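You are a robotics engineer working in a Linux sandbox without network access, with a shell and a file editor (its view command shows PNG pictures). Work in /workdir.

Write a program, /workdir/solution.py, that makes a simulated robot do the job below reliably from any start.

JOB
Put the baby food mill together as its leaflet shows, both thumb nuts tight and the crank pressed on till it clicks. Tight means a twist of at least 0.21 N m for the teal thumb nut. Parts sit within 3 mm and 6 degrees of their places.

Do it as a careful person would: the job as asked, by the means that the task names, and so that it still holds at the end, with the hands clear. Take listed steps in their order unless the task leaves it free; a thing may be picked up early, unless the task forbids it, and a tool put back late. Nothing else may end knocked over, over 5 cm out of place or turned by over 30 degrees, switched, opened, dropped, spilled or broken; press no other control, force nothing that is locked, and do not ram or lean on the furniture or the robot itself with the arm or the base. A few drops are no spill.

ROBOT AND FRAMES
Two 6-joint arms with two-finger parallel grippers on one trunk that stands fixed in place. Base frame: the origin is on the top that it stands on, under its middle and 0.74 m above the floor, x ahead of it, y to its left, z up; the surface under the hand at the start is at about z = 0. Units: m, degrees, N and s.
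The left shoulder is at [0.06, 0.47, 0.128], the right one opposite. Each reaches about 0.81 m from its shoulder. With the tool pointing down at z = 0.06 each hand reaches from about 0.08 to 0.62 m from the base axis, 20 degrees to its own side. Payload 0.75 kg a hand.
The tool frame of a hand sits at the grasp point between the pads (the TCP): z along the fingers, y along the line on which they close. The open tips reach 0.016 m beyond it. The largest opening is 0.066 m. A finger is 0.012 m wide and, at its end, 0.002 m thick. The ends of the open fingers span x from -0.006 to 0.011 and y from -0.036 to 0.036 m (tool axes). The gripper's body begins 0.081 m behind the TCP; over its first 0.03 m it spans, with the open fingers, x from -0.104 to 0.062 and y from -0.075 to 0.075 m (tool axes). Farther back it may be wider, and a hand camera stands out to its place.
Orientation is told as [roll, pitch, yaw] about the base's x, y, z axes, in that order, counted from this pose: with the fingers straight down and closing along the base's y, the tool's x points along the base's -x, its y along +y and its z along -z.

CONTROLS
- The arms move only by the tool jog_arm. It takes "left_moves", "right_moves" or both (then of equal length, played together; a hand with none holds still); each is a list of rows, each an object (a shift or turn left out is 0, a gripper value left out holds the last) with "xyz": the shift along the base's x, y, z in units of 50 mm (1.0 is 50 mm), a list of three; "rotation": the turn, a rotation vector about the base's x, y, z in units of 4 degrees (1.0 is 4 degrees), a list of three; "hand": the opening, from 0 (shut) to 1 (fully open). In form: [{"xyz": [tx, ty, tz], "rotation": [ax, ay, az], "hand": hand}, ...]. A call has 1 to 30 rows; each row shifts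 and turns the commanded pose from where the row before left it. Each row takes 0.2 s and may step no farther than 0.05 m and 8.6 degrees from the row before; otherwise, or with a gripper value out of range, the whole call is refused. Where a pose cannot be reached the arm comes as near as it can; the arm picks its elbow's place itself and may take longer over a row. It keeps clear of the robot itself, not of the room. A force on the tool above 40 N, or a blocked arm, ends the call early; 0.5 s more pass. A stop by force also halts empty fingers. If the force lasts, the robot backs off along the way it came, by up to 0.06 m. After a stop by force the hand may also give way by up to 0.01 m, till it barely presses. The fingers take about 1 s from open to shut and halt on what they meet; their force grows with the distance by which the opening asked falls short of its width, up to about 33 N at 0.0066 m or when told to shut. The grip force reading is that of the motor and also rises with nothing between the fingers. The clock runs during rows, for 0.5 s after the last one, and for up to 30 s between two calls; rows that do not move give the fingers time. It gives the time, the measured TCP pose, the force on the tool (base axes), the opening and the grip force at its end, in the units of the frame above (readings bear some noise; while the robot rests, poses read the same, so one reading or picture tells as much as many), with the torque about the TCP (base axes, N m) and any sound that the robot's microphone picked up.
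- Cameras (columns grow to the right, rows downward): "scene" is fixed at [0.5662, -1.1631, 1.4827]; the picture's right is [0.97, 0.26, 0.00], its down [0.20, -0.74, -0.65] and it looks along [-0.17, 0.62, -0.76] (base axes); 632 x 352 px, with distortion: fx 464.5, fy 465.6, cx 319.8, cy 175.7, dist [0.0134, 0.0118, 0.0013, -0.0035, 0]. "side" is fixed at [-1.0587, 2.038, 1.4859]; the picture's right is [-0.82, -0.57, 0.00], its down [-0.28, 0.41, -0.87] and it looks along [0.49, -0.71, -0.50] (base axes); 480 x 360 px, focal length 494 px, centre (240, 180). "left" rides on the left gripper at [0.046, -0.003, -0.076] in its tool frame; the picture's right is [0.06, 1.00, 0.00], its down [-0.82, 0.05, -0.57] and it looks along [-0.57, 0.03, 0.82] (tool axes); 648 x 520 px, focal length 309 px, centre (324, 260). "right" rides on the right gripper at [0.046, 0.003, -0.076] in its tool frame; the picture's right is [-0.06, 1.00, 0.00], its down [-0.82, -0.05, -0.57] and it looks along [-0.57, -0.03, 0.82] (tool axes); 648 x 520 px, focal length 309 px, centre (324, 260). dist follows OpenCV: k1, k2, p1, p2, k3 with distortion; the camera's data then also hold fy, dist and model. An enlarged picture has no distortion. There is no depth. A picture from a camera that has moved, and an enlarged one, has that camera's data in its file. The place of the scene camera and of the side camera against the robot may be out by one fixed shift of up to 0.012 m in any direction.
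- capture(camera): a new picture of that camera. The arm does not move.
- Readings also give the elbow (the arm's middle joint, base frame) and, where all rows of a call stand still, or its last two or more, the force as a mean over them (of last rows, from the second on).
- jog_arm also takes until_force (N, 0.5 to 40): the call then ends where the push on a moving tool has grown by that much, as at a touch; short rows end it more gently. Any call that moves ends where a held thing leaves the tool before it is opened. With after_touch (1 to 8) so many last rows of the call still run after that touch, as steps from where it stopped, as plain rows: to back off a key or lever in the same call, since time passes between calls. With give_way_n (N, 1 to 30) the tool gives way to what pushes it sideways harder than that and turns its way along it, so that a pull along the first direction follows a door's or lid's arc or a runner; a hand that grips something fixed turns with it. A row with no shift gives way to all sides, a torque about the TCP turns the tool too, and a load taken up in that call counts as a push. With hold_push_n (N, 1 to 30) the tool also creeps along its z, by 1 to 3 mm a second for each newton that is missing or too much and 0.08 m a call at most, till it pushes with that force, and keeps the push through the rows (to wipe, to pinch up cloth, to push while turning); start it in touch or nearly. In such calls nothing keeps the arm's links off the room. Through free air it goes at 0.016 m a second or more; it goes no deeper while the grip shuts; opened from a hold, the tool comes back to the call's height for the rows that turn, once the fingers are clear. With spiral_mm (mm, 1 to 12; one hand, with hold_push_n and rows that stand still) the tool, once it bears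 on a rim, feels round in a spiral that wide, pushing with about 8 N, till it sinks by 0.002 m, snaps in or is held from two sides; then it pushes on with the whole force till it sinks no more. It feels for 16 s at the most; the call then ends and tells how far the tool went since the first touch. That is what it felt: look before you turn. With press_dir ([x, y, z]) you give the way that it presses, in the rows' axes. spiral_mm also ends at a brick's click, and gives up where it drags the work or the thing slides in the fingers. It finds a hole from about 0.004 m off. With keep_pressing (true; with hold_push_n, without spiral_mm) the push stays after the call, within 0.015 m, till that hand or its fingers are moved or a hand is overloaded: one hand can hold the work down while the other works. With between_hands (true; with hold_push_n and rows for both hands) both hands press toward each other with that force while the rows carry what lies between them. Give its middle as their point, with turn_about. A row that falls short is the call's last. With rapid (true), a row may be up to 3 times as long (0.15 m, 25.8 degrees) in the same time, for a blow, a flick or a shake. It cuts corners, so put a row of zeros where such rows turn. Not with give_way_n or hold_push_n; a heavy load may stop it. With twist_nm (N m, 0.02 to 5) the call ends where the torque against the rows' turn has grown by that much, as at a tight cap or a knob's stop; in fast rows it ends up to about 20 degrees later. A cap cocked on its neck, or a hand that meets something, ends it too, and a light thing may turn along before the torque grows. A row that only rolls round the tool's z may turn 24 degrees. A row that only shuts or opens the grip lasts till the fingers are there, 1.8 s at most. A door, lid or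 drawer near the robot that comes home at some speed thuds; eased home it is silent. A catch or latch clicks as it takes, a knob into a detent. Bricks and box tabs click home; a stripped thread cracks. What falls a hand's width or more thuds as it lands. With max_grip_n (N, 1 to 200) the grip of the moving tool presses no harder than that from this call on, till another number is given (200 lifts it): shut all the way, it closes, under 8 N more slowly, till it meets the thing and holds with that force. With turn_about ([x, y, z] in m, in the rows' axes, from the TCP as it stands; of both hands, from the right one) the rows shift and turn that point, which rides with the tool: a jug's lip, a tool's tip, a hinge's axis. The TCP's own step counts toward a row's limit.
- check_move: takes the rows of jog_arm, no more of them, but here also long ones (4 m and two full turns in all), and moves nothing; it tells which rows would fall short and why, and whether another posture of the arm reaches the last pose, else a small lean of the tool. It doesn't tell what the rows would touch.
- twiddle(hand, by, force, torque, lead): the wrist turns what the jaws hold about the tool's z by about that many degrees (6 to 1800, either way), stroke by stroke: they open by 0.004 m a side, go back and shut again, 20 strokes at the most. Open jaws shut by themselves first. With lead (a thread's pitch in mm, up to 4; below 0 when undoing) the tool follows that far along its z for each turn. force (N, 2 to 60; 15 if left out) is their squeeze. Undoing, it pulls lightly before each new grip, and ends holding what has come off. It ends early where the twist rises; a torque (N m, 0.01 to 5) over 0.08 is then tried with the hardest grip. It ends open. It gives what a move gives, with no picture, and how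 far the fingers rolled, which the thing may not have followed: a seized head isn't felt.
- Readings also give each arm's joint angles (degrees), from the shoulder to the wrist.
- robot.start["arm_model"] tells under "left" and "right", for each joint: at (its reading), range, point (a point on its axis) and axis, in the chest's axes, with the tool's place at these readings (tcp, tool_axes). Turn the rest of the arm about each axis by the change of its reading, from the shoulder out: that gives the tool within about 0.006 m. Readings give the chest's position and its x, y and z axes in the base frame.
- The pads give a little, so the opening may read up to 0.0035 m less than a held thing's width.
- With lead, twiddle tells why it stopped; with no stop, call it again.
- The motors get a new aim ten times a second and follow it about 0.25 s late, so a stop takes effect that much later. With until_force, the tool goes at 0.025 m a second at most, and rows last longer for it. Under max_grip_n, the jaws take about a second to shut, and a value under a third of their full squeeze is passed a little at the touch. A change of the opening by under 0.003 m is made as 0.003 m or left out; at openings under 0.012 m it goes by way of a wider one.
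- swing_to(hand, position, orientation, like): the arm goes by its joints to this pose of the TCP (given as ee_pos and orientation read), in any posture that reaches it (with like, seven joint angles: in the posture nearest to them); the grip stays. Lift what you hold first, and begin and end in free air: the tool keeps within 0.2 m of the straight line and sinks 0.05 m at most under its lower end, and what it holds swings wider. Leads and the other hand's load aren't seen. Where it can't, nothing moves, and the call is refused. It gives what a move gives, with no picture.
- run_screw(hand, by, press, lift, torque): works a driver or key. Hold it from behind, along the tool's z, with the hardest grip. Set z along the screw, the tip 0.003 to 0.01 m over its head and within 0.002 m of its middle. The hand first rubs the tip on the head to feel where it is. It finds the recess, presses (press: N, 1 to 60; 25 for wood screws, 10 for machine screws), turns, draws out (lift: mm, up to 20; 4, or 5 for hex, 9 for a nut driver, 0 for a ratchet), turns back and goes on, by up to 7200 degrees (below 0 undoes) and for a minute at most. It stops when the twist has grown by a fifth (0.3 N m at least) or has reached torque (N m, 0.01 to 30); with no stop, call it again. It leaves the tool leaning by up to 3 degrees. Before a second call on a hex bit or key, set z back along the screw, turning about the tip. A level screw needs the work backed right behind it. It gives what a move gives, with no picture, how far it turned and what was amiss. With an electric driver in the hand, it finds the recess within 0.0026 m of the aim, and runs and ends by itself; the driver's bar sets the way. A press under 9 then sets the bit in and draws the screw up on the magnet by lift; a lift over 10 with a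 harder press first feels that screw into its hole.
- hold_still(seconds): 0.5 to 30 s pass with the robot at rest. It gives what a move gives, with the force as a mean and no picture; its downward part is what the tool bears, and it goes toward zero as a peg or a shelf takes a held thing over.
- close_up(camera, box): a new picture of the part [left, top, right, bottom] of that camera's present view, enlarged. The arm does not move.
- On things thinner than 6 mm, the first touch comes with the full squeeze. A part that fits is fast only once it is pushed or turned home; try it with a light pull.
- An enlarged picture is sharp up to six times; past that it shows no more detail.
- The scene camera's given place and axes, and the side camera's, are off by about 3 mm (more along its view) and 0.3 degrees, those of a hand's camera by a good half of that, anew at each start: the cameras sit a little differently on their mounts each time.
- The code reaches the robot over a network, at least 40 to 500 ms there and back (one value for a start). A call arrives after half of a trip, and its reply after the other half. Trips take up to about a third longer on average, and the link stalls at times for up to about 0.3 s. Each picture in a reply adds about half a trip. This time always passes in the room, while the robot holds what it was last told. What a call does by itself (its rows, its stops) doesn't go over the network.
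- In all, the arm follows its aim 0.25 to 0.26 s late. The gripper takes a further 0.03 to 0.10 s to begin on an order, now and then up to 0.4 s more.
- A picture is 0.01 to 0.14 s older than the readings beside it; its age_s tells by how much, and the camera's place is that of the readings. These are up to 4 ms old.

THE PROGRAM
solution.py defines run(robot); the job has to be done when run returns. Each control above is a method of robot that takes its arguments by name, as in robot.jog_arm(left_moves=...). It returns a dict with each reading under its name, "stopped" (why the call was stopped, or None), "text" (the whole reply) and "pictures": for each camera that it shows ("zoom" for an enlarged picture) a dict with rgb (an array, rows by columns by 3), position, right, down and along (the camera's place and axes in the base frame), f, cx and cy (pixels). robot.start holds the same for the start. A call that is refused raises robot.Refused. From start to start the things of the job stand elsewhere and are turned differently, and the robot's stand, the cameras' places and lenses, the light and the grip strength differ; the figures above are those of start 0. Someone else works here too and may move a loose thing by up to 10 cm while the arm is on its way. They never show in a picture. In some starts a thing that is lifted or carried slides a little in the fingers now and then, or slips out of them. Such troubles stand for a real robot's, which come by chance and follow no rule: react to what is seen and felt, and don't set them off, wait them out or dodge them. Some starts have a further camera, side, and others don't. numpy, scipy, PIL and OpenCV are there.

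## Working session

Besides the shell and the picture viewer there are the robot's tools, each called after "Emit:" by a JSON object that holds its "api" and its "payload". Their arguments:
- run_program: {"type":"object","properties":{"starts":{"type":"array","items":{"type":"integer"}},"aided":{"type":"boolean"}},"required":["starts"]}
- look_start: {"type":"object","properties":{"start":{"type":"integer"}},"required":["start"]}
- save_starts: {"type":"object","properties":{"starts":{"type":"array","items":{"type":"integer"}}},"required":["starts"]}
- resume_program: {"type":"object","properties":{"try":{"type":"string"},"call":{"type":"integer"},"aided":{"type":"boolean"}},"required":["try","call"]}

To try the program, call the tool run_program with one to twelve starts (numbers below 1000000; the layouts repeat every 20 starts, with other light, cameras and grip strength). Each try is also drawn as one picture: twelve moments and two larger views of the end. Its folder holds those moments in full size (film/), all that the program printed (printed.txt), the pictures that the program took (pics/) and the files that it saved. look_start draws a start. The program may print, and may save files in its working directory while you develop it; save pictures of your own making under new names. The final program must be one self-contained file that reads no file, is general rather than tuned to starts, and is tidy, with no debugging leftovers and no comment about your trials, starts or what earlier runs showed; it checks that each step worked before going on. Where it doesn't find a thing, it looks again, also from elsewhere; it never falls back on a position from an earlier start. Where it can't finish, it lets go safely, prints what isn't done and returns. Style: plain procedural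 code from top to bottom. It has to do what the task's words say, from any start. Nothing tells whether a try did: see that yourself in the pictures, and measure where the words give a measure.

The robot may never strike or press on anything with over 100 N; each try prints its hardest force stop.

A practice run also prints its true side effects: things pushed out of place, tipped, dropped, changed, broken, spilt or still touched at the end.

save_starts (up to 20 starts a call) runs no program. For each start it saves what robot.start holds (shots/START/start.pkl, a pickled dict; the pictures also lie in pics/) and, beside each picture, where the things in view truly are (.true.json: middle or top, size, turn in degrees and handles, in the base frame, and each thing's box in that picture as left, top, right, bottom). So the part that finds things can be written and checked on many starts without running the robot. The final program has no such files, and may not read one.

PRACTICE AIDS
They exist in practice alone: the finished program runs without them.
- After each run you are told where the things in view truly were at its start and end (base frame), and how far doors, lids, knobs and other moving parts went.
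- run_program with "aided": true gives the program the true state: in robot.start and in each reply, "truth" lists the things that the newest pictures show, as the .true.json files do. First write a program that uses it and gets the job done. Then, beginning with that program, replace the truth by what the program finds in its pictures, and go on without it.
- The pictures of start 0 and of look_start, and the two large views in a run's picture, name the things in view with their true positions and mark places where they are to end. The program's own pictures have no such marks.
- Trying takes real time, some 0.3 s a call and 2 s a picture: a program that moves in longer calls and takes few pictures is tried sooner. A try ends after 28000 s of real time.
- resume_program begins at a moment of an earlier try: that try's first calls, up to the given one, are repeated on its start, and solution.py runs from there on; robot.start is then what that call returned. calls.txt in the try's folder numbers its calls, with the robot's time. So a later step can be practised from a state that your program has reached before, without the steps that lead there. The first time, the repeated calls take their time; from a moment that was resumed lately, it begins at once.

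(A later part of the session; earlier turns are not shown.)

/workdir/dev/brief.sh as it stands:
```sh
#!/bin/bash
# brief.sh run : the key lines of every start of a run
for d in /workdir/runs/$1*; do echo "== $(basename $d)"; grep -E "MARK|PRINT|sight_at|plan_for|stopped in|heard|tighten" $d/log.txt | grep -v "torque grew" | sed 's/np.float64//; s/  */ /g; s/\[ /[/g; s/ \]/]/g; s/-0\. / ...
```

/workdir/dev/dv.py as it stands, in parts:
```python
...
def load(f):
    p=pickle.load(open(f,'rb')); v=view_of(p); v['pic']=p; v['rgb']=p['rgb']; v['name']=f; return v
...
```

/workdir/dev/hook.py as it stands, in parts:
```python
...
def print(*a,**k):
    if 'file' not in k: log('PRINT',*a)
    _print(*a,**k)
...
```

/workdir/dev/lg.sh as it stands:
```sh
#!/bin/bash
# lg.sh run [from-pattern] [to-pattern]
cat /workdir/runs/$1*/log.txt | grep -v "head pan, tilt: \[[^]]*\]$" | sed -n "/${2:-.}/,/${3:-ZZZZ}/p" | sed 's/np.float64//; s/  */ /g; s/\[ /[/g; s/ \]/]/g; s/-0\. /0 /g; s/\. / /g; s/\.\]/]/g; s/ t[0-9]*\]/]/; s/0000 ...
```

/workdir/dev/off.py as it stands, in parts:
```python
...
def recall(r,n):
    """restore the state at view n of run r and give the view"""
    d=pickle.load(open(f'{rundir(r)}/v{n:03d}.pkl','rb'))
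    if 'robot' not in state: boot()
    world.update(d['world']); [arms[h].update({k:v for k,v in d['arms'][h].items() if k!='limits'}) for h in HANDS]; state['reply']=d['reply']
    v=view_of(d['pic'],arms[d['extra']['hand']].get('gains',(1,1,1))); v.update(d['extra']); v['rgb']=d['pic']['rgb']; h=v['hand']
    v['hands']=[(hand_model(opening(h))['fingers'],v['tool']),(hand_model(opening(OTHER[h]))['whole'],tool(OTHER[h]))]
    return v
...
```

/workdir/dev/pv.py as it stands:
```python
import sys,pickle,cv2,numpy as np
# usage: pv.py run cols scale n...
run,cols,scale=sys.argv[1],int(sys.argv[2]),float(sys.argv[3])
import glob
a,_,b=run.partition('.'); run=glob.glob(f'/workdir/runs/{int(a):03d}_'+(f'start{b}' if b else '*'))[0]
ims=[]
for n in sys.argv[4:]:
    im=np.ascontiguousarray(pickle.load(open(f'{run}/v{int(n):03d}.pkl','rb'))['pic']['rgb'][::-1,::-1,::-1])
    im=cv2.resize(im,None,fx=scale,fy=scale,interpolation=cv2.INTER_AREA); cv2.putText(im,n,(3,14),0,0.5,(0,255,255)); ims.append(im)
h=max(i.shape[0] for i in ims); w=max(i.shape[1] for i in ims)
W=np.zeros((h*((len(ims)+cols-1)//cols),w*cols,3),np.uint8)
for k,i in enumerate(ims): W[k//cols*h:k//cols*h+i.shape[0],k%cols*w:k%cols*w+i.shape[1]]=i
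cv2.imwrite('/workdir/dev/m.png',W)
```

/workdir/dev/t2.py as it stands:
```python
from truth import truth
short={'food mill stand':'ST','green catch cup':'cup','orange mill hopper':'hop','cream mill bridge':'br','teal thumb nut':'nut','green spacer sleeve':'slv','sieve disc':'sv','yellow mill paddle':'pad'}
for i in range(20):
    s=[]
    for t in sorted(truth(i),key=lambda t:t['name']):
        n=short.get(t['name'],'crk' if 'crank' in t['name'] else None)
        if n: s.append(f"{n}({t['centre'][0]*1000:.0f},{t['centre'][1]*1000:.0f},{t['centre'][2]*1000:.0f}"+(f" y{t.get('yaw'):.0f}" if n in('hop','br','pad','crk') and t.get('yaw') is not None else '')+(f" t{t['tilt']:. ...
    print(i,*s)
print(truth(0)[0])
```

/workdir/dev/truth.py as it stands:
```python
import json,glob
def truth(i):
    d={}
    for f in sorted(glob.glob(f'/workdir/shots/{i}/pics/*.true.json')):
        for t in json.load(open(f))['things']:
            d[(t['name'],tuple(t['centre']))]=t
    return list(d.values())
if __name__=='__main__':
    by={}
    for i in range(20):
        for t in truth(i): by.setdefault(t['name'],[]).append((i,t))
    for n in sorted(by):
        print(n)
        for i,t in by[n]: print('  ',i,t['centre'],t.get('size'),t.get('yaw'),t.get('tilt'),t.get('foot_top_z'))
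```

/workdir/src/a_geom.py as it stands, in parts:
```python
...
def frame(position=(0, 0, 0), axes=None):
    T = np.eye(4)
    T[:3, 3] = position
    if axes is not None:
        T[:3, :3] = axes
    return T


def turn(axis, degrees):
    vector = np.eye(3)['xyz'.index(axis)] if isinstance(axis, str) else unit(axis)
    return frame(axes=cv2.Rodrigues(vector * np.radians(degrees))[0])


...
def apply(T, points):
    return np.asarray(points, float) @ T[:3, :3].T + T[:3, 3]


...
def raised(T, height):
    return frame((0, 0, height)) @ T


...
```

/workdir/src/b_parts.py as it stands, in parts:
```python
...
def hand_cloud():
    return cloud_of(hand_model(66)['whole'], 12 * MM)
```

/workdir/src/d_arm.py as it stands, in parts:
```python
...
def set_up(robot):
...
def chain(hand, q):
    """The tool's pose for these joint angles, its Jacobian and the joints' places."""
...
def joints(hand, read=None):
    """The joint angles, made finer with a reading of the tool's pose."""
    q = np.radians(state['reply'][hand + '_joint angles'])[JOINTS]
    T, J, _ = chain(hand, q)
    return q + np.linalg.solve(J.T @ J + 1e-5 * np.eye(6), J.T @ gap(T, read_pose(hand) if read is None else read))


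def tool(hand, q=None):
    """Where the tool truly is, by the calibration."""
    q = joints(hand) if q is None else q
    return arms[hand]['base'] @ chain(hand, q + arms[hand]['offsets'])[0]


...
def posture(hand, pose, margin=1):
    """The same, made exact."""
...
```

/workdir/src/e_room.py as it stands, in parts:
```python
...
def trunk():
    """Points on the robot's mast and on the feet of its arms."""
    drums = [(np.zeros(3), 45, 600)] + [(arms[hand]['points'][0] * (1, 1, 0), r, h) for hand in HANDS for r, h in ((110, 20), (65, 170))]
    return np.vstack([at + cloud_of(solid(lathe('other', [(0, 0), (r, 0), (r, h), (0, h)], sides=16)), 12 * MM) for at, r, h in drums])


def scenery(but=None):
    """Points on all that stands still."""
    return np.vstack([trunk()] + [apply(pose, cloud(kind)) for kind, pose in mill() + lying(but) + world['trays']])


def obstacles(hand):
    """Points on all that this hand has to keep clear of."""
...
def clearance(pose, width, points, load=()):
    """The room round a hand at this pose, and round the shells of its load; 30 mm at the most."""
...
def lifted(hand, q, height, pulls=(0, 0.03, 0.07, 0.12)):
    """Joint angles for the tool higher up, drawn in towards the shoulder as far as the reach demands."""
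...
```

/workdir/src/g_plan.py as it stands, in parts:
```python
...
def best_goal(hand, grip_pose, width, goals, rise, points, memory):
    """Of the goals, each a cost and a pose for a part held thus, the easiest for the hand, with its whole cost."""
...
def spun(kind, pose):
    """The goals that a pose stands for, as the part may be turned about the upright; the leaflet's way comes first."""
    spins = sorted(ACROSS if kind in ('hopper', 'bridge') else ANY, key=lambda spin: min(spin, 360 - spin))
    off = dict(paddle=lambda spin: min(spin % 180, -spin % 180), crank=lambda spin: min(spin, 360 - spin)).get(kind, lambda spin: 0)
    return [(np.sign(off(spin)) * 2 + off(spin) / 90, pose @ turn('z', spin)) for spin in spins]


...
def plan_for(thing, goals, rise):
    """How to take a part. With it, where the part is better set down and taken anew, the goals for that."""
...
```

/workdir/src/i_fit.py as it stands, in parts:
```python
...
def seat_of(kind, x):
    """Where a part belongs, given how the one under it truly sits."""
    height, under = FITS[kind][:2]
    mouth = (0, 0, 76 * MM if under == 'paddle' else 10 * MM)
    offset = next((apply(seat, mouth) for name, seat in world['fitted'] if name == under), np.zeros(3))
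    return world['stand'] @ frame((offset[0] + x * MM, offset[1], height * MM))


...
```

```bash
cd /workdir && W=130 bash dev/brief.sh 038_start42; bash dev/lg.sh 038_start42 "MARK sleeve" | head -50
```

```text
== 038_start42
cup:0.97 hopper:0.92 sieve:0.63 paddle:0.61 [c205 v84] jog_arm heard: thud stopped in row 15 (right hand): the held thing left the
[c205 v84] PRINT Trying again: the right hand was stopped on its way.
[c212 v86] sight_at_mill sleeve 1 0 share 0.17 [-0.1 -1.2 103 0 0 -0] True
[c216 v88] sight_at_mill sleeve 1 0.03 share 0.17 [-0.3 -1.6 104.3 0.5 -0.7 -0.2] True
[c220 v90] sight_at_mill sleeve 1 0 share 0.01 [-0.1 -1.2 103 0 0 -0] True
[c220 v90] PRINT The sleeve does not sit in its place.
[c239 v96] jog_arm heard: thud stopped in row 14 (right hand): the held thing left the tool; the commanded pose is now the measure
[c239 v96] PRINT Trying again: the right hand was stopped on its way.
[c246 v98] sight_at_mill sleeve 1 0 share 0.0 [-0.1 -1.2 103 0 0 -0] True
[c250 v100] sight_at_mill sleeve 1 0 share 0.0 [-0.1 -1.2 103 0 0 -0] True
[c254 v102] sight_at_mill sleeve 1 0 share 0.21 [-0.1 -1.2 103 0 0 -0] True
[c254 v102] PRINT The sleeve does not sit in its place.
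[c272 v107] jog_arm heard: thud, thud stopped in row 15 (right hand): the held thing left the tool; the commanded pose is now the 
[c272 v107] PRINT Trying again: the right hand was stopped on its way.
[c273 v107] PRINT While clearing the hands: the right arm is at the end of its reach.
[c277 v109] sight_at_mill sleeve 1 0 share 0.0 [-0.1 -1.2 103 0 0 -0] True
[c281 v111] sight_at_mill sleeve 1 0 share 0.0 [-0.1 -1.2 103 0 0 -0] True
[c285 v113] sight_at_mill sleeve 1 0 share 0.0 [-0.1 -1.2 103 0 0 -0] True
[c285 v113] PRINT The sleeve does not sit in its place.
[c320 v126] PRINT Trying again: the right arm is at the end of its reach.
[c322 v126] jog_arm stops so far: 1 stopped in row 12 (right hand): the arm was blocked; the commanded pose is now the measured on
[c322 v126] PRINT While clearing the hands: the right hand was stopped on its way.
[c332 v130] jog_arm heard: thud, thud stops so far: 1 stopped in row 7 (right hand): the held thing left the tool; the commanded p
[c332 v130] PRINT Trying again: the right hand was stopped on its way.
[c354 v136] jog_arm heard: thud stops so far: 1 stopped in row 15 (right hand): the held thing left the tool; the commanded pose i
[c354 v136] PRINT Trying again: the right hand was stopped on its way.
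[c361 v138] sight_at_mill sleeve 1 0 share 0.0 [-0.1 -1.2 103 0 0 -0] True
[c365 v140] sight_at_mill sleeve 1 0 share 0.0 [-0.1 -1.2 103 0 0 -0] True
[c369 v142] sight_at_mill sleeve 1 0 share 0.0 [-0.1 -1.2 103 0 0 -0] True
[c369 v142] PRINT The sleeve does not sit in its place.
[c389 v148] jog_arm heard: thud stops so far: 1 stopped in row 14 (right hand): the held thing left the tool; the commanded pose i
[c389 v148] PRINT Trying again: the right hand was stopped on its way.
[c396 v150] sight_at_mill sleeve 1 0 share 0.0 [-0.1 -1.2 103 0 0 -0] True
[c400 v152] sight_at_mill sleeve 1 0 share 0.0 [-0.1 -1.2 103 0 0 -0] True
[c404 v154] sight_at_mill sleeve 1 0 share 0.0 [-0.1 -1.2 103 0 0 -0] True
[c404 v154] PRINT The sleeve does not sit in its place.
[c428 v164] PRINT Trying again: the sleeve does not sit in the fingers as it should.
[c430 v164] jog_arm heard: thud stops so far: 1 stopped in row 3 (left hand): the held thing left the tool; the commanded pose is 
[c430 v164] PRINT While clearing the hands: the left hand was stopped on its way.
[c484 v182] PRINT Trying again: the sleeve is nowhere to be seen.
[c487 v182] PRINT Giving up: the sleeve could not be put in its place Not done: sleeve, bridge, nut, nut, crank.

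[c191 v80] MARK sleeve
[c194 v81] inspect sleeve True 0.86 [316 -347 17] up [0 0 1]
[c194 v81] plan_for sleeve direct ('right', 0.9, 'w', 18, 38, 'tilt', 25, [2.2, 1.3, 9.6])
[c195 v81] grip r 38 -> 37.4 0.1
[c197 v82] sharpen 0.93 [316.3 -347.1 17.3] [0 0 1]
[c198 v82] glide r [0.3 -0.6 -1.1 0.1 0.2 0.4] F [1 0 1]
[c199 v83] sharpen 0.92 [316.7 -347.3 17.5] [0 0 1]
[c201 v83] glide r [-0.3 -0.7 -0.7 -0.1 0.4 0] F [-1 0 1]
[c202 v83] grip r 0 -> 16.4 32.7
[c203 v83] glide r [3.3 0.8 4.1 0.6 -0.6 -1] F [-1 -1 -3]
[c204 v84] load 0.85 slid [0 -0.8 -0.1 0 0 -0] at [370.8 63 30.8 -1.1 -0.2 92.1]
[c205 v84] jog_arm heard: thud stopped in row 15 (right hand): the held thing left the tool; the commanded pose is now the measured one
[c205 v84] !! travel the right hand was stopped on its way
[c205 v84] PRINT Trying again: the right hand was stopped on its way.
[c206 v84] grip r 46 -> 45.5 0.0
[c207 v84] glide r [0.2 -1 3.5 0.2 0 0] F [0 1 -0]
[c211 v85] register l 0.04 [-0.7 -0.8 0.2 0 0 -0]
[c212 v86] sight_at_mill sleeve 1 0 share 0.17 [-0.1 -1.2 103 0 0 -0] True
[c215 v87] register r 0.05 [0.9 -1 -0.1 0 0 -0]
[c216 v88] sight_at_mill sleeve 1 0.03 share 0.17 [-0.3 -1.6 104.3 0.5 -0.7 -0.2] True
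[c219 v89] register l 0.03 [0.9 0.6 -0.8 0 0 0]
[c220 v90] sight_at_mill sleeve 1 0 share 0.01 [-0.1 -1.2 103 0 0 -0] True
[c220 v90] PRINT The sleeve does not sit in its place.
[c227 v93] inspect sleeve True 0.92 [401 -145 17] up [-0.09 0.04 1]
[c227 v93] plan_for sleeve direct ('right', 1.9, 'w', 18, 38, 'tilt', 25, [1.0, 1.0, 11.8])
[c228 v93] grip r 38 -> 37.4 0.1
[c230 v94] sharpen 0.94 [400.8 -144.5 17.6] [-0.09 0.04 1]
[c231 v94] glide r [0.4 1.9 -0.5 -0.2 0.1 -0.2] F [0 -1 -0]
[c232 v95] sharpen 0.93 [401 -144.6 17.4] [-0.09 0.04 1]
[c235 v95] glide r [-0.6 -0.1 -0.5 -0.1 0.2 -0.1] F [0 0 0]
[c236 v95] grip r 0 -> 16.8 32.6
[c237 v95] glide r [0.9 1.9 5.5 0.9 -0.2 -1] F [1 1 -4]
[c238 v96] load 0.9 slid [0.2 -0.9 0.2 0 0 -0] at [167.8 149.1 29.4 -3 5.4 93]
[c239 v96] jog_arm heard: thud stopped in row 14 (right hand): the held thing left the tool; the commanded pose is now the measured one
[c239 v96] !! travel the right hand was stopped on its way
[c239 v96] PRINT Trying again: the right hand was stopped on its way.
[c240 v96] grip r 46 -> 46.199999999999996 0.1
[c241 v96] glide r [-0.5 -1.6 4 0.2 0 0.2] F [1 3 2]
[c245 v97] register l 0.01 [0.6 0.9 0.5 0 0 0]
[c246 v98] sight_at_mill sleeve 1 0 share 0.0 [-0.1 -1.2 103 0 0 -0] True
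[c249 v99] register r 0.0 [-0.2 0.3 0.1 0 0 0]
[c250 v100] sight_at_mill sleeve 1 0 share 0.0 [-0.1 -1.2 103 0 0 -0] True
[c253 v101] register l 0.01 [0.1 0.4 0.1 0 0 0]
[c254 v102] sight_at_mill sleeve 1 0 share 0.21 [-0.1 -1.2 103 0 0 -0] True
[c254 v102] PRINT The sleeve does not sit in its place.
[c259 v104] inspect sleeve True 0.88 [310 -55 18] up [-0.3 0.11 0.95]
[c259 v104] plan_for sleeve direct ('right', 5.9, 'w', 18, 38, 'tilt', 16, [-0.4, 0.9, 11.6])
[c260 v104] grip r 38 -> 38.1 0.0
[c262 v105] sharpen 0.98 [309.5 -55.9 17.8] [-0.3 0.12 0.95]
[c263 v105] glide r [-0.5 0.6 -0.9 -0.4 0 -0.2] F [0 0 -0]
```

```bash
cd /workdir && python dev/pv.py 38.42 3 0.6 81 82 83 84 85 91 92 93 96; ls runs/038_start42*; cat runs/038_start42*/printed.txt | tail -20
```

```text
calls.txt
drive.txt
film
film.png
log.txt
mark_cup.pkl
mark_hopper.pkl
mark_paddle.pkl
mark_sieve.pkl
mark_sleeve.pkl
pics
printed.txt
solution.py
v001.pkl
v002.pkl
v003.pkl
v004.pkl
v005.pkl
v006.pkl
v007.pkl
v008.pkl
v009.pkl
v010.pkl
v011.pkl
v012.pkl
v013.pkl
v014.pkl
v015.pkl
v016.pkl
v017.pkl
v018.pkl
v019.pkl
v020.pkl
v021.pkl
v022.pkl
v023.pkl
v024.pkl
v025.pkl
v026.pkl
v027.pkl
v028.pkl
v029.pkl
v030.pkl
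v031.pkl
v032.pkl
v033.pkl
v034.pkl
v035.pkl
v036.pkl
v037.pkl
v038.pkl
v039.pkl
v040.pkl
v041.pkl
v042.pkl
v043.pkl
v044.pkl
v045.pkl
v046.pkl
v047.pkl
v048.pkl
v049.pkl
v050.pkl
v051.pkl
v052.pkl
v053.pkl
v054.pkl
v055.pkl
v056.pkl
v057.pkl
v058.pkl
v059.pkl
v060.pkl
v061.pkl
v062.pkl
v063.pkl
v064.pkl
v065.pkl
v066.pkl
v067.pkl
v068.pkl
v069.pkl
v070.pkl
v071.pkl
v072.pkl
v073.pkl
v074.pkl
v075.pkl
v076.pkl
v077.pkl
v078.pkl
v079.pkl
v080.pkl
v081.pkl
v082.pkl
v083.pkl
v084.pkl
v085.pkl
v086.pkl
v087.pkl
v088.pkl
v089.pkl
v090.pkl
v091.pkl
v092.pkl
v093.pkl
v094.pkl
v095.pkl
v096.pkl
v097.pkl
v098.pkl
v099.pkl
v100.pkl
v101.pkl
v102.pkl
v103.pkl
v104.pkl
v105.pkl
v106.pkl
v107.pkl
v108.pkl
v109.pkl
v110.pkl
v111.pkl
v112.pkl
v113.pkl
v114.pkl
v115.pkl
v116.pkl
v117.pkl
v118.pkl
v119.pkl
v120.pkl
v121.pkl
v122.pkl
v123.pkl
v124.pkl
v125.pkl
v126.pkl
v127.pkl
v128.pkl
v129.pkl
v130.pkl
v131.pkl
v132.pkl
v133.pkl
v134.pkl
v135.pkl
v136.pkl
v137.pkl
v138.pkl
v139.pkl
v140.pkl
v141.pkl
v142.pkl
v143.pkl
v144.pkl
v145.pkl
v146.pkl
v147.pkl
v148.pkl
v149.pkl
v150.pkl
v151.pkl
v152.pkl
v153.pkl
v154.pkl
v155.pkl
v156.pkl
v157.pkl
v158.pkl
v159.pkl
v160.pkl
v161.pkl
v162.pkl
v163.pkl
v164.pkl
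v165.pkl
v166.pkl
v167.pkl
v168.pkl
v169.pkl
v170.pkl
v171.pkl
v172.pkl
v173.pkl
v174.pkl
v175.pkl
v176.pkl
v177.pkl
v178.pkl
v179.pkl
v180.pkl
v181.pkl
v182.pkl
Trying again: the right hand was stopped on its way.
The sleeve does not sit in its place.
Trying again: the right hand was stopped on its way.
The sleeve does not sit in its place.
Trying again: the right hand was stopped on its way.
While clearing the hands: the right arm is at the end of its reach.
The sleeve does not sit in its place.
Trying again: the right arm is at the end of its reach.
While clearing the hands: the right hand was stopped on its way.
Trying again: the right hand was stopped on its way.
Trying again: the right hand was stopped on its way.
The sleeve does not sit in its place.
Trying again: the right hand was stopped on its way.
The sleeve does not sit in its place.
Trying again: the sleeve does not sit in the fingers as it should.
While clearing the hands: the left hand was stopped on its way.
Trying again: the sleeve is nowhere to be seen.
Giving up: the sleeve could not be put in its place. Not done: sleeve, bridge, nut, nut, crank.
```

View /workdir/dev/m.png

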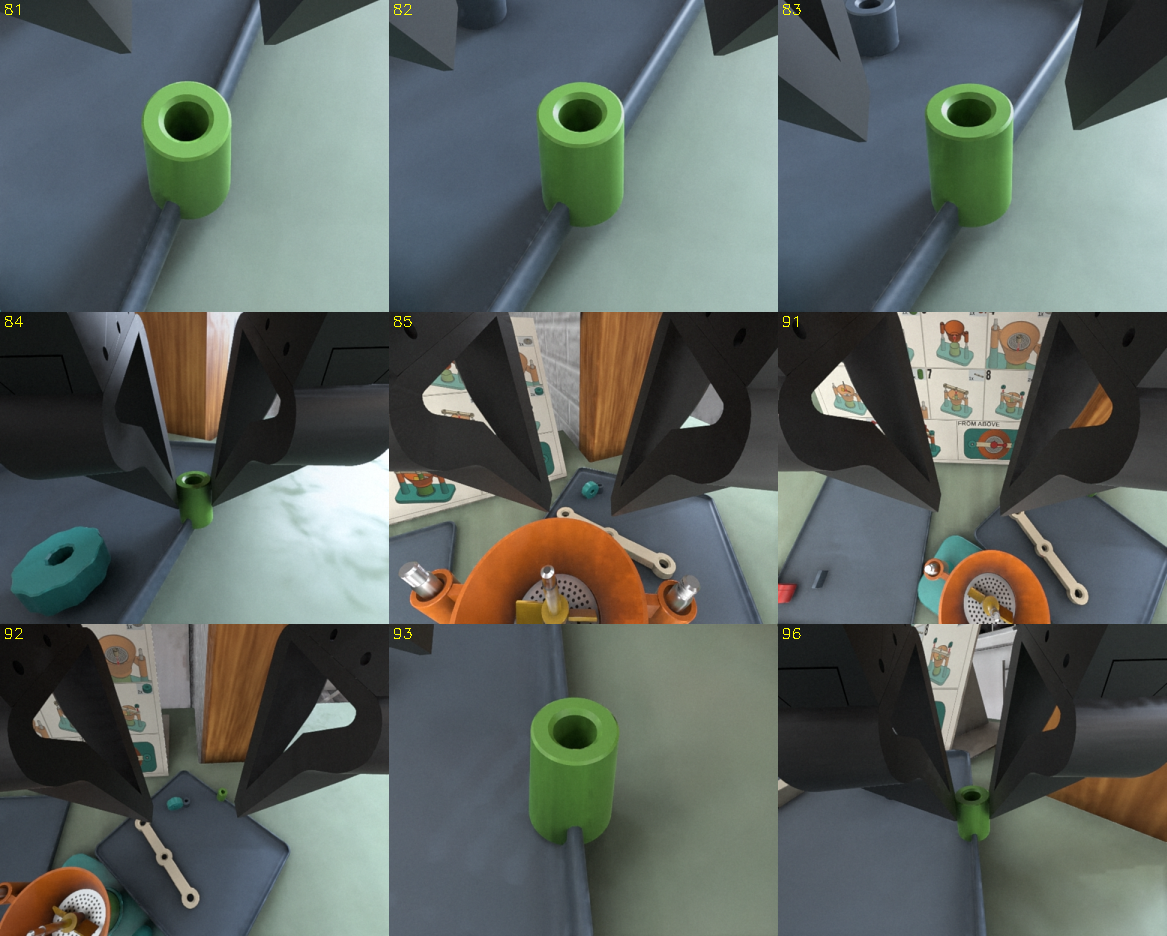

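```bash
cd /workdir && python dev/t2.py 2>/dev/null | head -30; ls runs | grep -E "start(2|22|42)$|start(2|22|42)_"; python - <<'E'
import pickle,numpy as np
for m in ('cup','sleeve'):
    d=pickle.load(open(f'/workdir/runs/038_start42/mark_{m}.pkl','rb'))
    for t in d['world']['loose']: print(m,t['kind'],(t['pose'][:3,3]*1000).round(),round(t['score'],2))
    for k,p in d['world']['trays']: print(k,(p[:3,3]*1000).round(),np.degrees(np.arctan2(p[1,0],p[0,0])))
E
```

```text
0 br(260,-185,10 y-90) ST(295,70,77) cup(270,270,28) slv(343,-248,16) hop(385,325,33 y-90) crk(228,437,17 y125 t90) sv(342,-337,9) nut(330,-185,12) nut(80,-212,8) pad(407,-293,42 y-91)
1 br(260,-235,10 y-90) ST(295,20,77) cup(277,432,24) slv(396,-325,16) hop(385,275,33 y-90) crk(220,310,17 y-161 t90) sv(367,-259,13) nut(106,-264,8) nut(321,-370,8) pad(413,-385,38 y-96)
2 br(210,-235,10 y-90) ST(245,20,77) cup(220,220,28) slv(311,-348,17) hop(367,338,33 y-85) crk(210,380,17 y91 t90) sv(358,-204,13) nut(73,-293,8) nut(261,-315,12) pad(434,-373,38 y-102)
3 br(311,-261,10 y-18) ST(295,70,77) cup(270,270,28) slv(223,-130,16) hop(385,325,33 y-90) crk(253,365,14 y88 t90) sv(405,-130,13) nut(301,-188,12) nut(302,-359,8) pad(470,-299,38 y45)
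4 br(260,-185,10 y-90) ST(295,70,77) cup(277,479,24) slv(372,-243,16) hop(385,325,33 y-90) crk(230,371,14 y-72 t90) sv(405,-130,13) nut(330,-185,12) nut(301,-330,8) pad(462,-349,38 y-69)
5 br(260,-251,10 y-90) ST(295,20,77) cup(270,220,28) slv(307,-212,16) hop(385,275,33 y-90) crk(291,325,14 y137 t90) sv(405,-195,13) nut(330,-250,12) nut(326,-334,12) pad(454,-330,42 y79)
6 br(260,-185,10 y-90) ST(295,70,77) cup(270,270,28) slv(330,-125,16) hop(385,325,33 y-90) crk(216,479,10 y4 t90) sv(421,-125,13) nut(330,-185,12) nut(330,-245,12) pad(428,-293,42 y-126)
7 br(210,-235,10 y-90) ST(245,20,77) cup(220,220,28) slv(317,-289,16) hop(335,275,33 y-90) crk(181,348,14 y-87 t90) sv(355,-180,13) nut(280,-235,12) nut(262,-315,12) pad(382,-314,42 y-119)
8 br(260,-185,10 y-90) ST(295,70,77) cup(270,270,28) slv(391,-328,12) hop(385,325,33 y-90) crk(221,449,15 y-42 t90) sv(388,-128,13) nut(237,-331,8) nut(128,-195,8) pad(435,-216,42 y125)
9 br(260,-185,10 y-90) ST(295,70,77) cup(270,270,28) slv(433,-274,16) hop(385,325,33 y-90) crk(279,444,16 y-107 t92) sv(405,-130,13) nut(330,-185,12) nut(301,-339,8) pad(407,-321,9 y80 t99)
10 br(210,-235,10 y-90) ST(245,20,77) cup(220,220,28) slv(360,-250,16) hop(335,275,33 y-90) crk(229,435,10 y-163 t90) sv(355,-180,13) nut(280,-383,8) nut(280,-295,12) pad(426,-344,7 y-31 t96)
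11 br(260,-235,10 y-90) ST(295,20,77) cup(270,220,28) slv(445,-262,16) hop(385,275,33 y-90) crk(272,434,10 y20 t90) sv(405,-180,13) nut(330,-235,12) nut(97,-241,8) pad(343,-385,38 y16)
12 br(260,-185,10 y-90) ST(295,70,77) cup(294,474,24) slv(432,-337,12) hop(385,325,33 y-90) crk(249,386,14 y49 t90) sv(405,-130,13) nut(155,-175,8) nut(295,-337,8) pad(472,-249,36 y7 t35)
13 br(64,-233,6 y76) ST(245,20,77) cup(225,240,28) slv(292,-224,16) hop(340,295,33 y-90) crk(225,349,27 y-90) sv(355,-180,13) nut(242,-383,8) nut(198,-251,12) pad(385,-282,42 y130)
14 br(260,-185,10 y-90) ST(295,70,77) cup(270,270,28) slv(418,-204,16) hop(385,325,33 y-90) crk(283,353,14 y59 t90) sv(405,-130,13) nut(93,-186,8) nut(330,-245,12) pad(357,-310,38 y166)
15 br(210,-235,10 y-90) ST(245,20,77) cup(220,220,28) slv(402,-280,16) hop(364,272,33 y-84) crk(180,313,17 y152 t90) sv(317,-384,9) nut(280,-235,12) nut(56,-226,8) pad(353,-182,42 y-8)
16 br(260,-185,10 y-90) ST(295,70,77) cup(270,270,28) slv(483,-160,12) hop(385,325,33 y-90) crk(218,459,10 y27 t90) sv(405,-130,13) nut(317,-177,12) nut(330,-245,12) pad(451,-221,42 y98)
17 br(294,-276,10 y176) ST(295,70,77) cup(270,270,28) slv(386,-224,16) hop(385,325,33 y-90) crk(270,379,27 y-90) sv(429,-160,13) nut(330,-185,12) nut(307,-332,8) pad(497,-353,7 y32 t96)
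18 br(210,-235,10 y-90) ST(245,20,77) cup(220,220,28) slv(289,-312,16) hop(335,275,33 y-90) crk(212,312,14 y158 t90) sv(394,-389,9) nut(276,-388,8) nut(101,-252,8) pad(400,-297,42 y66)
19 br(260,-185,10 y-90) ST(295,70,77) cup(270,270,28) slv(383,-334,12) hop(385,325,33 y-90) crk(295,476,10 y-4 t90) sv(405,-130,13) nut(330,-185,12) nut(332,-335,8) pad(391,-263,42 y162)
{'name': 'food mill stand', 'centre': [0.295, 0.07, 0.077], 'size': [0.2, 0.11, 0.154], 'yaw': -90.0, 'tilt': 0, 'foot_top_z': [0.0, 0.154], 'box': [226, 166, 259, 204]}
035_start2
036_start22
037_start42
038_start42
cup cup [223. 222.   5.] 0.93
cup crank [191. 367.  15.] 0.82
cup hopper [370. 341.   6.] 0.9
cup nut [  79. -292.    2.] 0.88
cup bridge [ 215. -234.    5.] 0.92
cup nut [ 266. -315.    4.] 0.78
cup sieve [ 363. -202.    2.] 0.97
cup paddle [ 441. -372.   -1.] 0.57
cup sleeve [ 317. -348.    3.] 0.81
left tray [288. 276.   0.] 0.0
right tray [ 292. -232.    0.] 0.0
sleeve crank [191. 367.  15.] 0.82
sleeve nut [  79. -292.    2.] 0.88
sleeve bridge [ 215. -234.    5.] 0.92
sleeve nut [ 266. -315.    4.] 0.78
sleeve sleeve [ 317. -348.    3.] 0.81
left tray [288. 276.   0.] 0.0
right tray [ 292. -232.    0.] 0.0
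```

Emit:
{"api": "save_starts", "payload": {"starts": [42,48,55]}}

```text
shots/42: start.pkl, pics/000_scene.true.json, pics/000_right.true.json, pics/000_left.true.json, pics/000_side.true.json
shots/48: start.pkl, pics/000_scene.true.json, pics/000_right.true.json, pics/000_left.true.json, pics/000_side.true.json
shots/55: start.pkl, pics/000_scene.true.json, pics/000_right.true.json, pics/000_left.true.json, pics/000_side.true.json
```

```bash
cd /workdir && for r in 035_start2 036_start22 037_start42; do echo == $r; bash dev/lg.sh $r "MARK sleeve" | head -24; done; python - <<'E'
import json,glob
for s in (2,42):
  for f in glob.glob(f'/workdir/shots/{s}/pics/*scene.true.json'):
    d=json.load(open(f)); d=d if isinstance(d,list) else d.get('things',d)
    for t in d:
        if 'sleeve' in t['name'] or 'tray' in t['name'] or 'spacer' in t['name']: print(s,t)
E
```

```text
== 035_start2
== 036_start22
== 037_start42
2 {'name': 'green spacer sleeve', 'centre': [0.311, -0.348, 0.017], 'size': [0.018, 0.018, 0.025], 'yaw': 45.0, 'tilt': 0, 'foot_top_z': [0.005, 0.03], 'box': [459, 167, 470, 177]}
2 {'name': 'paddle tray', 'centre': [0.285, -0.235, 0.01], 'size': [0.23, 0.26, 0.02], 'yaw': -90.0, 'tilt': 0, 'foot_top_z': [0.0, 0.02], 'box': [371, 139, 478, 234]}
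2 {'name': 'hopper tray', 'centre': [0.285, 0.275, 0.01], 'size': [0.23, 0.26, 0.02], 'yaw': -90.0, 'tilt': 0, 'foot_top_z': [0.0, 0.02], 'box': [155, 133, 269, 226]}
42 {'name': 'green spacer sleeve', 'centre': [0.311, -0.348, 0.017], 'size': [0.018, 0.018, 0.025], 'yaw': 45.0, 'tilt': 0, 'foot_top_z': [0.005, 0.03], 'box': [469, 136, 481, 146]}
42 {'name': 'paddle tray', 'centre': [0.285, -0.235, 0.01], 'size': [0.23, 0.26, 0.02], 'yaw': -90.0, 'tilt': 0, 'foot_top_z': [0.0, 0.02], 'box': [386, 100, 477, 197]}
42 {'name': 'hopper tray', 'centre': [0.285, 0.275, 0.01], 'size': [0.23, 0.26, 0.02], 'yaw': -90.0, 'tilt': 0, 'foot_top_z': [0.0, 0.02], 'box': [199, 78, 301, 164]}
```

```bash
cd /workdir && bash dev/lg.sh 038_start48 "MARK crank" | head -32; bash dev/lg.sh 038_start55 "MARK nut2" | head -22
```

```text
[c583 v173] MARK crank
[c586 v174] inspect crank True 0.83 [229 448 14] up [0.16 0.99 -0.02]
[c586 v174] plan_for crank direct ('left', 9.1, 'w', 16, 36, 'tilt', 45, [35.0, -2.3, 32.5])
[c587 v174] grip l 36 -> 35.9 0.1
[c589 v175] sharpen 1.0 [228.1 449.7 11.5] [0.15 0.99 -0.04]
[c590 v175] glide l [-0.8 1.9 -0.4 0.3 0.1 -0.3] F [0 0 1]
[c591 v176] sharpen 0.98 [227.6 449.1 12.3] [0.15 0.99 -0.04]
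[c592 v176] jog_arm left hand out of reach, approached as far as the arm can: row 2 (row 2: the arm would meet the robot's body; short by 0.007 m and 0.0 degrees)
[c592 v176] glide l [1.2 10.2 -6.4 -0.1 -0.8 0.9] F [-5 -10 16]
[c592 v176] !! pick the fingers do not get round the crank
[c592 v176] PRINT Trying again: the fingers do not get round the crank.
[c594 v177] inspect crank True 0.83 [229 448 14] up [0.16 0.99 -0.02]
[c594 v177] plan_for crank direct ('left', 9.1, 'w', 16, 36, 'tilt', 45, [35.0, -2.3, 32.5])
[c595 v177] grip l 36 -> 35.9 0.0
[c597 v178] sharpen 1.0 [228.1 449.5 11.5] [0.14 0.99 -0.04]
[c598 v178] glide l [0.2 -7.6 3.1 -0.3 0.6 -1.2] F [-1 0 4]
[c599 v179] sharpen 0.98 [227.7 448.9 12.3] [0.16 0.99 -0.04]
[c600 v179] jog_arm left hand out of reach, approached as far as the arm can: row 1 (row 1: the arm would meet the robot's body; short by 0.007 m and 0.0 degrees)
[c600 v179] glide l [6.6 7.7 -7.8 -0.4 -0.6 -0.4] F [-6 -8 14]
[c600 v179] !! pick the fingers do not get round the crank
[c600 v179] PRINT Trying again: the fingers do not get round the crank.
[c602 v180] inspect crank True 0.83 [229 448 14] up [0.17 0.99 -0.02]
[c602 v180] plan_for crank direct ('left', 9.0, 'w', 16, 36, 'tilt', 45, [35.0, -2.2, 32.5])
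[c603 v180] grip l 36 -> 35.9 0.0
[c605 v181] sharpen 0.99 [227.9 449.3 11.7] [0.15 0.99 -0.04]
[c606 v181] glide l [-0.5 -4.2 0.5 0 0.6 -0.8] F [0 0 1]
[c607 v182] sharpen 0.98 [227.7 448.9 12.1] [0.16 0.99 -0.04]
[c608 v182] jog_arm left hand out of reach, approached as far as the arm can: row 2 (row 2: the arm would meet the robot's body; short by 0.01 m and 1.0 degrees)
[c608 v182] glide l [3.1 7.4 -7.6 -0.2 -0.1 -0.2] F [-4 -10 17]
[c608 v182] !! pick the fingers do not get round the crank
[c608 v182] PRINT Trying again: the fingers do not get round the crank.
[c610 v183] inspect crank True 0.83 [229 448 14] up [0.18 0.98 -0.02]
[c380 v134] MARK nut2
[c383 v135] inspect nut True 0.69 [62 -226 8] up [0.01 -0.01 1]
[c383 v135] plan_for nut DETOUR ('right', 1.4, 'w', 29, 49, 'tilt', 0, [-0.0, -2.5, 5.0])
[c384 v135] grip r 49 -> 49.2 0.0
[c386 v136] sharpen 0.96 [61.2 -226 8.4] [0 0.01 1]
[c387 v136] glide r [0.1 -1.2 -1.5 -0.2 -0.2 0.3] F [0 1 1]
[c388 v137] sharpen 0.95 [61.3 -226.2 8.6] [0 0 1]
[c392 v137] glide r [-0.3 1 -0.8 0.3 0 0.1] F [0 1 -0]
[c393 v137] grip r 0 -> 27.4 33.0
[c394 v137] glide r [-0.1 0.9 0.9 0 0.1 0.3] F [0 1 -1]
[c395 v138] load 0.88 slid [0.1 0.3 0.2 0 0 -0] at [245.9 -190 29.6 0.3 0.1 92.8]
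[c395 v138] !! travel the right hand finds no free way
[c395 v138] PRINT Trying again: the right hand finds no free way.
[c398 v139] load 0.94 slid [0 0 0.1 0 0 -0] at [214.8 -151.3 19.7 0.1 0.1 75.3]
[c399 v139] glide r [0.2 0.7 -1.5 -0.2 0 0.1] F [0 -2 -1]
[c400 v139] glide r [0.3 0.7 -1.5 -0.2 0 0.1] F [0 -4 3]
[c401 v139] grip r 38 -> 38.6 0.1
[c402 v139] glide r [0.1 -0.1 1.4 0.1 -0.1 0.2] F [0 -1 -2]
[c404 v140] inspect nut True 0.79 [100 -196 8] up [0.01 -0.02 1]
[c404 v140] plan_for nut DETOUR ('right', 1.4, 'w', 29, 49, 'tilt', 0, [-0.0, -2.5, 5.0])
[c405 v140] grip r 49 -> 49.5 0.1
[c407 v141] sharpen 0.94 [100 -195.6 9] [0.02 -0.01 1]
```

```bash
cd /workdir && python dev/pv.py 38.48 3 0.6 174 175 176; cat dev/r4.py; cat > dev/u1.py <<'E'
exec(open('/workdir/dev/off.py').read())
v=recall('38.48',176); print(np.degrees(joints('left')).round(1), tool('left').round(3), chain('left',joints('left'))[2].round(3))
for k,p in world['trays']: print(k,p[:3,3])
E
python dev/u1.py
```

```text
exec(open('/workdir/dev/off.py').read())
def recall_mark(r,name):
    if 'robot' not in state: boot()
    d=pickle.load(open(f'{rundir(r)}/mark_{name}.pkl','rb')); world.update(d['world']); [arms[h].update({k:v for k,v in d['arms'][h].items() if k!='limits'}) for h in HANDS]
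def chain_plan(th,k,x):
    s=k[:3]; t0=time.time()
    for _ in range(4):
        goals=spun(k,seat_of(k,x)); p,stops=plan_for(th,goals,FITS[k][2]*MM)
        if not p: return s+' FAIL',None
        g=best_goal(p['hand'],inv(p['grasp']),p['width'],stops or goals,0.03 if stops else FITS[k][2]*MM,scenery(th),{})[1]
        s+=f" {p['hand'][0]}{p['cost']:.1f} t{angle(p['grasp'][:3,2],-UP):.0f}"+(f" w{p['width']}" if k=='crank' else '')
        if not stops: return (s+f' {time.time()-t0:.0f}s' if p['cost']>4 or '>' in s else ''),g
        s+=f" >{(middle(k,g)[:2]*1000).round().astype(int).tolist()}a{angle(g[:3,2],UP):.0f}"; th['pose']=g
    return s+' LOOP',None
def plan_all(r,only=None):
    recall_mark(r,'seen'); out=[]
    for t in world['loose']:
        if t['kind'] not in('crank','paddle') and t['score']>0.58: c=middle(t['kind'],t['pose']); t['pose']=frame(c*(1,1,0)+UP*floor(c[None])[0])@turn('z',np.degrees(np.arctan2(t['pose'][1,0],t['pose'][0,0])))
    for k,x in STEPS:
        ths=[t for t in world['loose'] if t['kind']==k]
        th=min(ths,key=lambda thing: np.linalg.norm(thing['pose'][:3, 3] - seat_of(k,x)[:3,3]) + max(0, 0.75 - thing['score']) * 3); g=None
        if only is None or k in only: s,g=chain_plan(th,k,x); out+=[s]*bool(s)
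        world['fitted'].append((k,inv(world['stand'])@(g if g is not None else seat_of(k,x)))); world['loose']=[t for t in world['loose'] if t is not th]
    print(r,' | '.join(out),flush=True)
if __name__=='__main__':
    for r in sys.argv[2:]: plan_all(r,None if sys.argv[1]=='all' else sys.argv[1].split(','))
[ 67.    3.3 147.1 -42.4  73.1 -48. ] [[ 0.59  0.73  0.35  0.22]
 [ 0.38 -0.63  0.67  0.4 ]
 [ 0.71 -0.27 -0.65  0.04]
 [ 0.    0.    0.    1.  ]] [[0.06 0.47 0.08]
 [0.06 0.47 0.13]
 [0.09 0.4  0.42]
 [0.13 0.31 0.25]
 [0.15 0.26 0.16]
 [0.19 0.34 0.1 ]]
left tray [0.34 0.32 0.  ]
right tray [ 0.34 -0.19  0.  ]
```

View /workdir/dev/m.png

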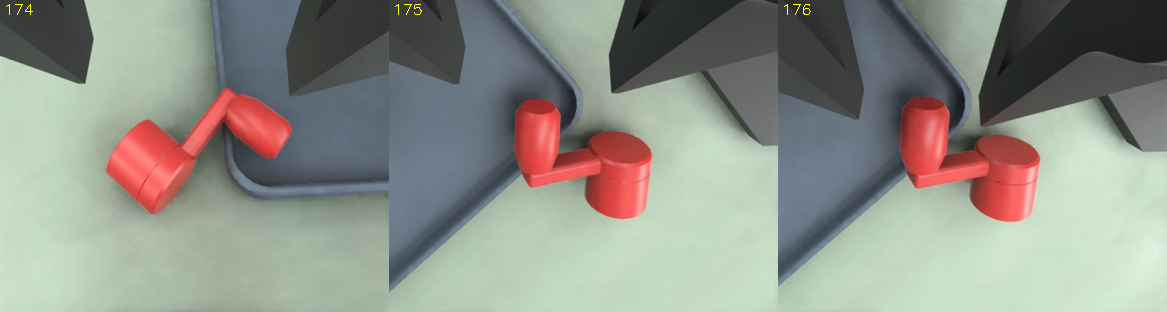

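```bash
cd /workdir && python - <<'E'
import cv2,glob
a=cv2.imread('shots/48/pics/000_scene.png'); print(glob.glob('shots/48/pics/*'), glob.glob('runs/038_start48/film/*'))
b=cv2.imread('shots/48/pics/000_side.png')
import numpy as np
a=cv2.resize(a[20:330,100:560],None,fx=2.2,fy=2.2,interpolation=cv2.INTER_CUBIC)
b=cv2.resize(b[80:300,100:400],None,fx=a.shape[1]/300,fy=a.shape[1]/300,interpolation=cv2.INTER_CUBIC)
cv2.imwrite('dev/m.png',np.vstack([a,b]))
E
```

```text
['shots/48/pics/000_scene.png', 'shots/48/pics/000_left.json', 'shots/48/pics/000_left.png', 'shots/48/pics/000_side.true.json', 'shots/48/pics/000_scene.json', 'shots/48/pics/000_scene.true.json', 'shots/48/pics/000_right.true.json', 'shots/48/pics/000_right.png', 'shots/48/pics/000_left.true.json', 'shots/48/pics/000_side.json', 'shots/48/pics/000_right.json', 'shots/48/pics/000_side.png'] ['runs/038_start48/film/09_848s.png', 'runs/038_start48/film/06_378s.png', 'runs/038_start48/film/03_130s.png', 'runs/038_start48/film/11_1149s.png', 'runs/038_start48/film/00_0s.png', 'runs/038_start48/film/10_994s.png', 'runs/038_start48/film/07_524s.png', 'runs/038_start48/film/05_267s.png', 'runs/038_start48/film/02_84s.png', 'runs/038_start48/film/01_40s.png', 'runs/038_start48/film/08_723s.png', 'runs/038_start48/film/04_186s.png']
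```

View /workdir/dev/m.png

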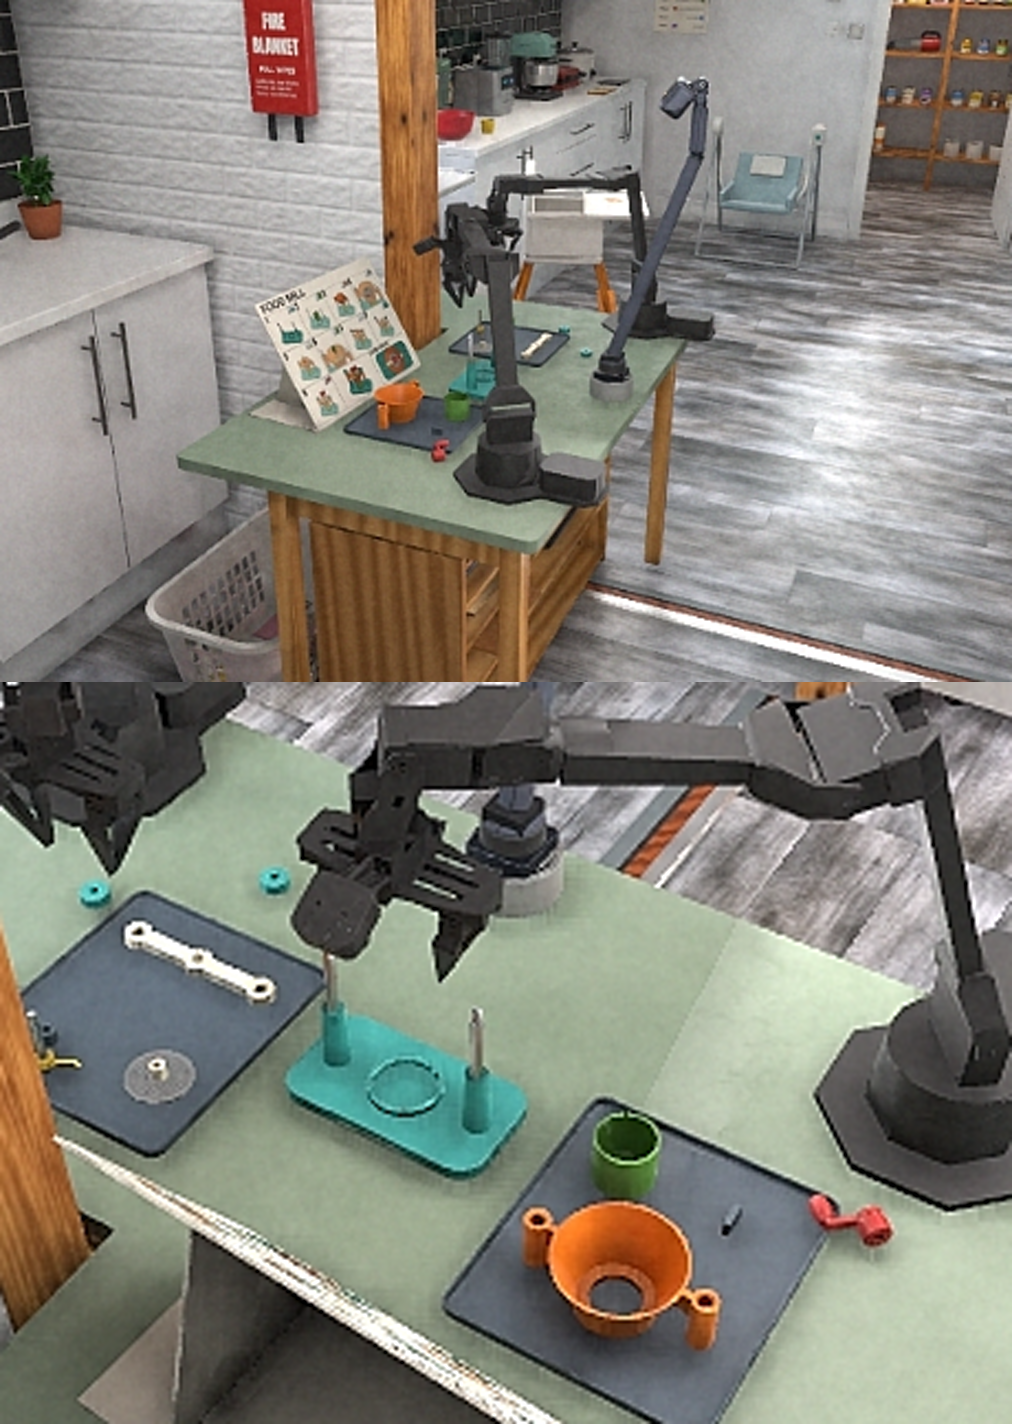

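```bash
cd /workdir && cp solution.py dev/stub.py && cat > solution.py <<'E'
exec(open('/workdir/dev/hook.py').read())
def run(robot):
    set_up(robot); rng=np.random.default_rng(1); out=[]
    while len(out)<500:
        h=HANDS[len(out)%2]
        p=np.array([rng.uniform(0.0,0.33),SIDE[h]*rng.uniform(0.0,0.55),rng.uniform(0.015,0.05)])
        T=frame(p)@turn('z',rng.uniform(0,360))@turn('y',rng.uniform(0,60))@turn('z',rng.choice([0,180])+rng.normal()*15)@DOWN
        q=posture(h,T,6)
        if q is None: continue
        c=clearance(T,40,trunk())
        d=np.linalg.norm(apply(T,hand_cloud())[:,None]-trunk()[None,::5],axis=2).min()
        if c<-0.002 or d>0.08: continue
        q0=joints(h); qa=lifted(h,q,0.15); path=[q0+(qa-q0)*s for s in np.linspace(0,1,8)]+[qa+(q-qa)*s for s in (0.5,1)]
        rows=[]
        for a,b in zip(path,path[1:]):
            s=gap(chain(h,a)[0],chain(h,b)[0]); rows.append({'xyz':(s[:3]/0.05).tolist(),'rotation':(np.degrees(s[3:])/4).tolist(),'hand':0.6})
        try: t=robot.check_move(**{h+'_moves':rows})['text']
        except robot.Refused as e: t='REF '+str(e)
        out.append((h,T,q,c,d,t))
    pickle.dump(out,open('probe.pkl','wb'))
E
cat > dev/u1.py <<'E'
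exec(open('/workdir/dev/off.py').read())
v=recall('38.55',138); h='right'; held=arms[h]['held']
th=dict(kind='nut',pose=held['home'])
p,stops=plan_for(th,spun('nut',seat_of('nut',-POST)),20*MM)
print(p['cost'],[(round(c,1),(g[:3,3]*1000).round().tolist()) for c,g in stops[::24]])
g=best_goal(h,held['grip'],held['width'],stops,0.02,scenery(),{})[1]; print(g.round(3))
q=posture(h,raised(g,0.02)@inv(held['grip'])); print(np.degrees(joints(h)).round(),np.degrees(q).round())
pts=obstacles(h); print(tool('left')[:3,3])
for s in np.linspace(0,1,11):
    qq=joints(h)+(q-joints(h))*s; print(tool(h,qq)[:3,3].round(3),[round(clearance(tool(h,lifted(h,qq,z) if z else qq),27,pts)*1000) for z in (0,.04,.09,.15,.22)])
E
timeout 300 python dev/u1.py
```

```text
1.349698573322126 [(np.float64(0.0), [100.0, 150.0, 0.0]), (np.float64(0.4), [115.0, 60.0, 0.0]), (np.float64(1.0), [130.0, -30.0, 0.0]), (np.float64(1.6), [175.0, 120.0, 0.0])]
[[ 0.97  0.26  0.    0.12]
 [-0.26  0.97  0.    0.06]
 [ 0.    0.    1.    0.  ]
 [ 0.    0.    0.    1.  ]]
[ 91. -10. 137.  -2.  54.  -2.] [85. 41. 62. -2. 78. 10.]
[0.24 0.36 0.26]
[ 0.06 -0.23  0.05] [30, 30, 30, 30, 30]
[ 0.07 -0.19  0.06] [30, 30, 30, 30, 30]
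[ 0.07 -0.16  0.07] [15, 15, 15, 15, 14]
[ 0.07 -0.13  0.07] [8, 8, 8, 8, 8]
[ 0.08 -0.09  0.07] [11, 11, 11, 11, 11]
[ 0.08 -0.06  0.07] [-13, -13, -13, -13, -13]
[ 0.09 -0.04  0.07] [-20, -15, -16, -17, -16]
[ 0.1  -0.01  0.07] [-16, -20, -17, -13, -16]
[0.1  0.02 0.06] [-18, -15, -18, -11, -18]
[0.11 0.04 0.05] [-4, -4, -4, -4, -16]
[0.12 0.06 0.04] [11, 13, 12, 12, -15]
```

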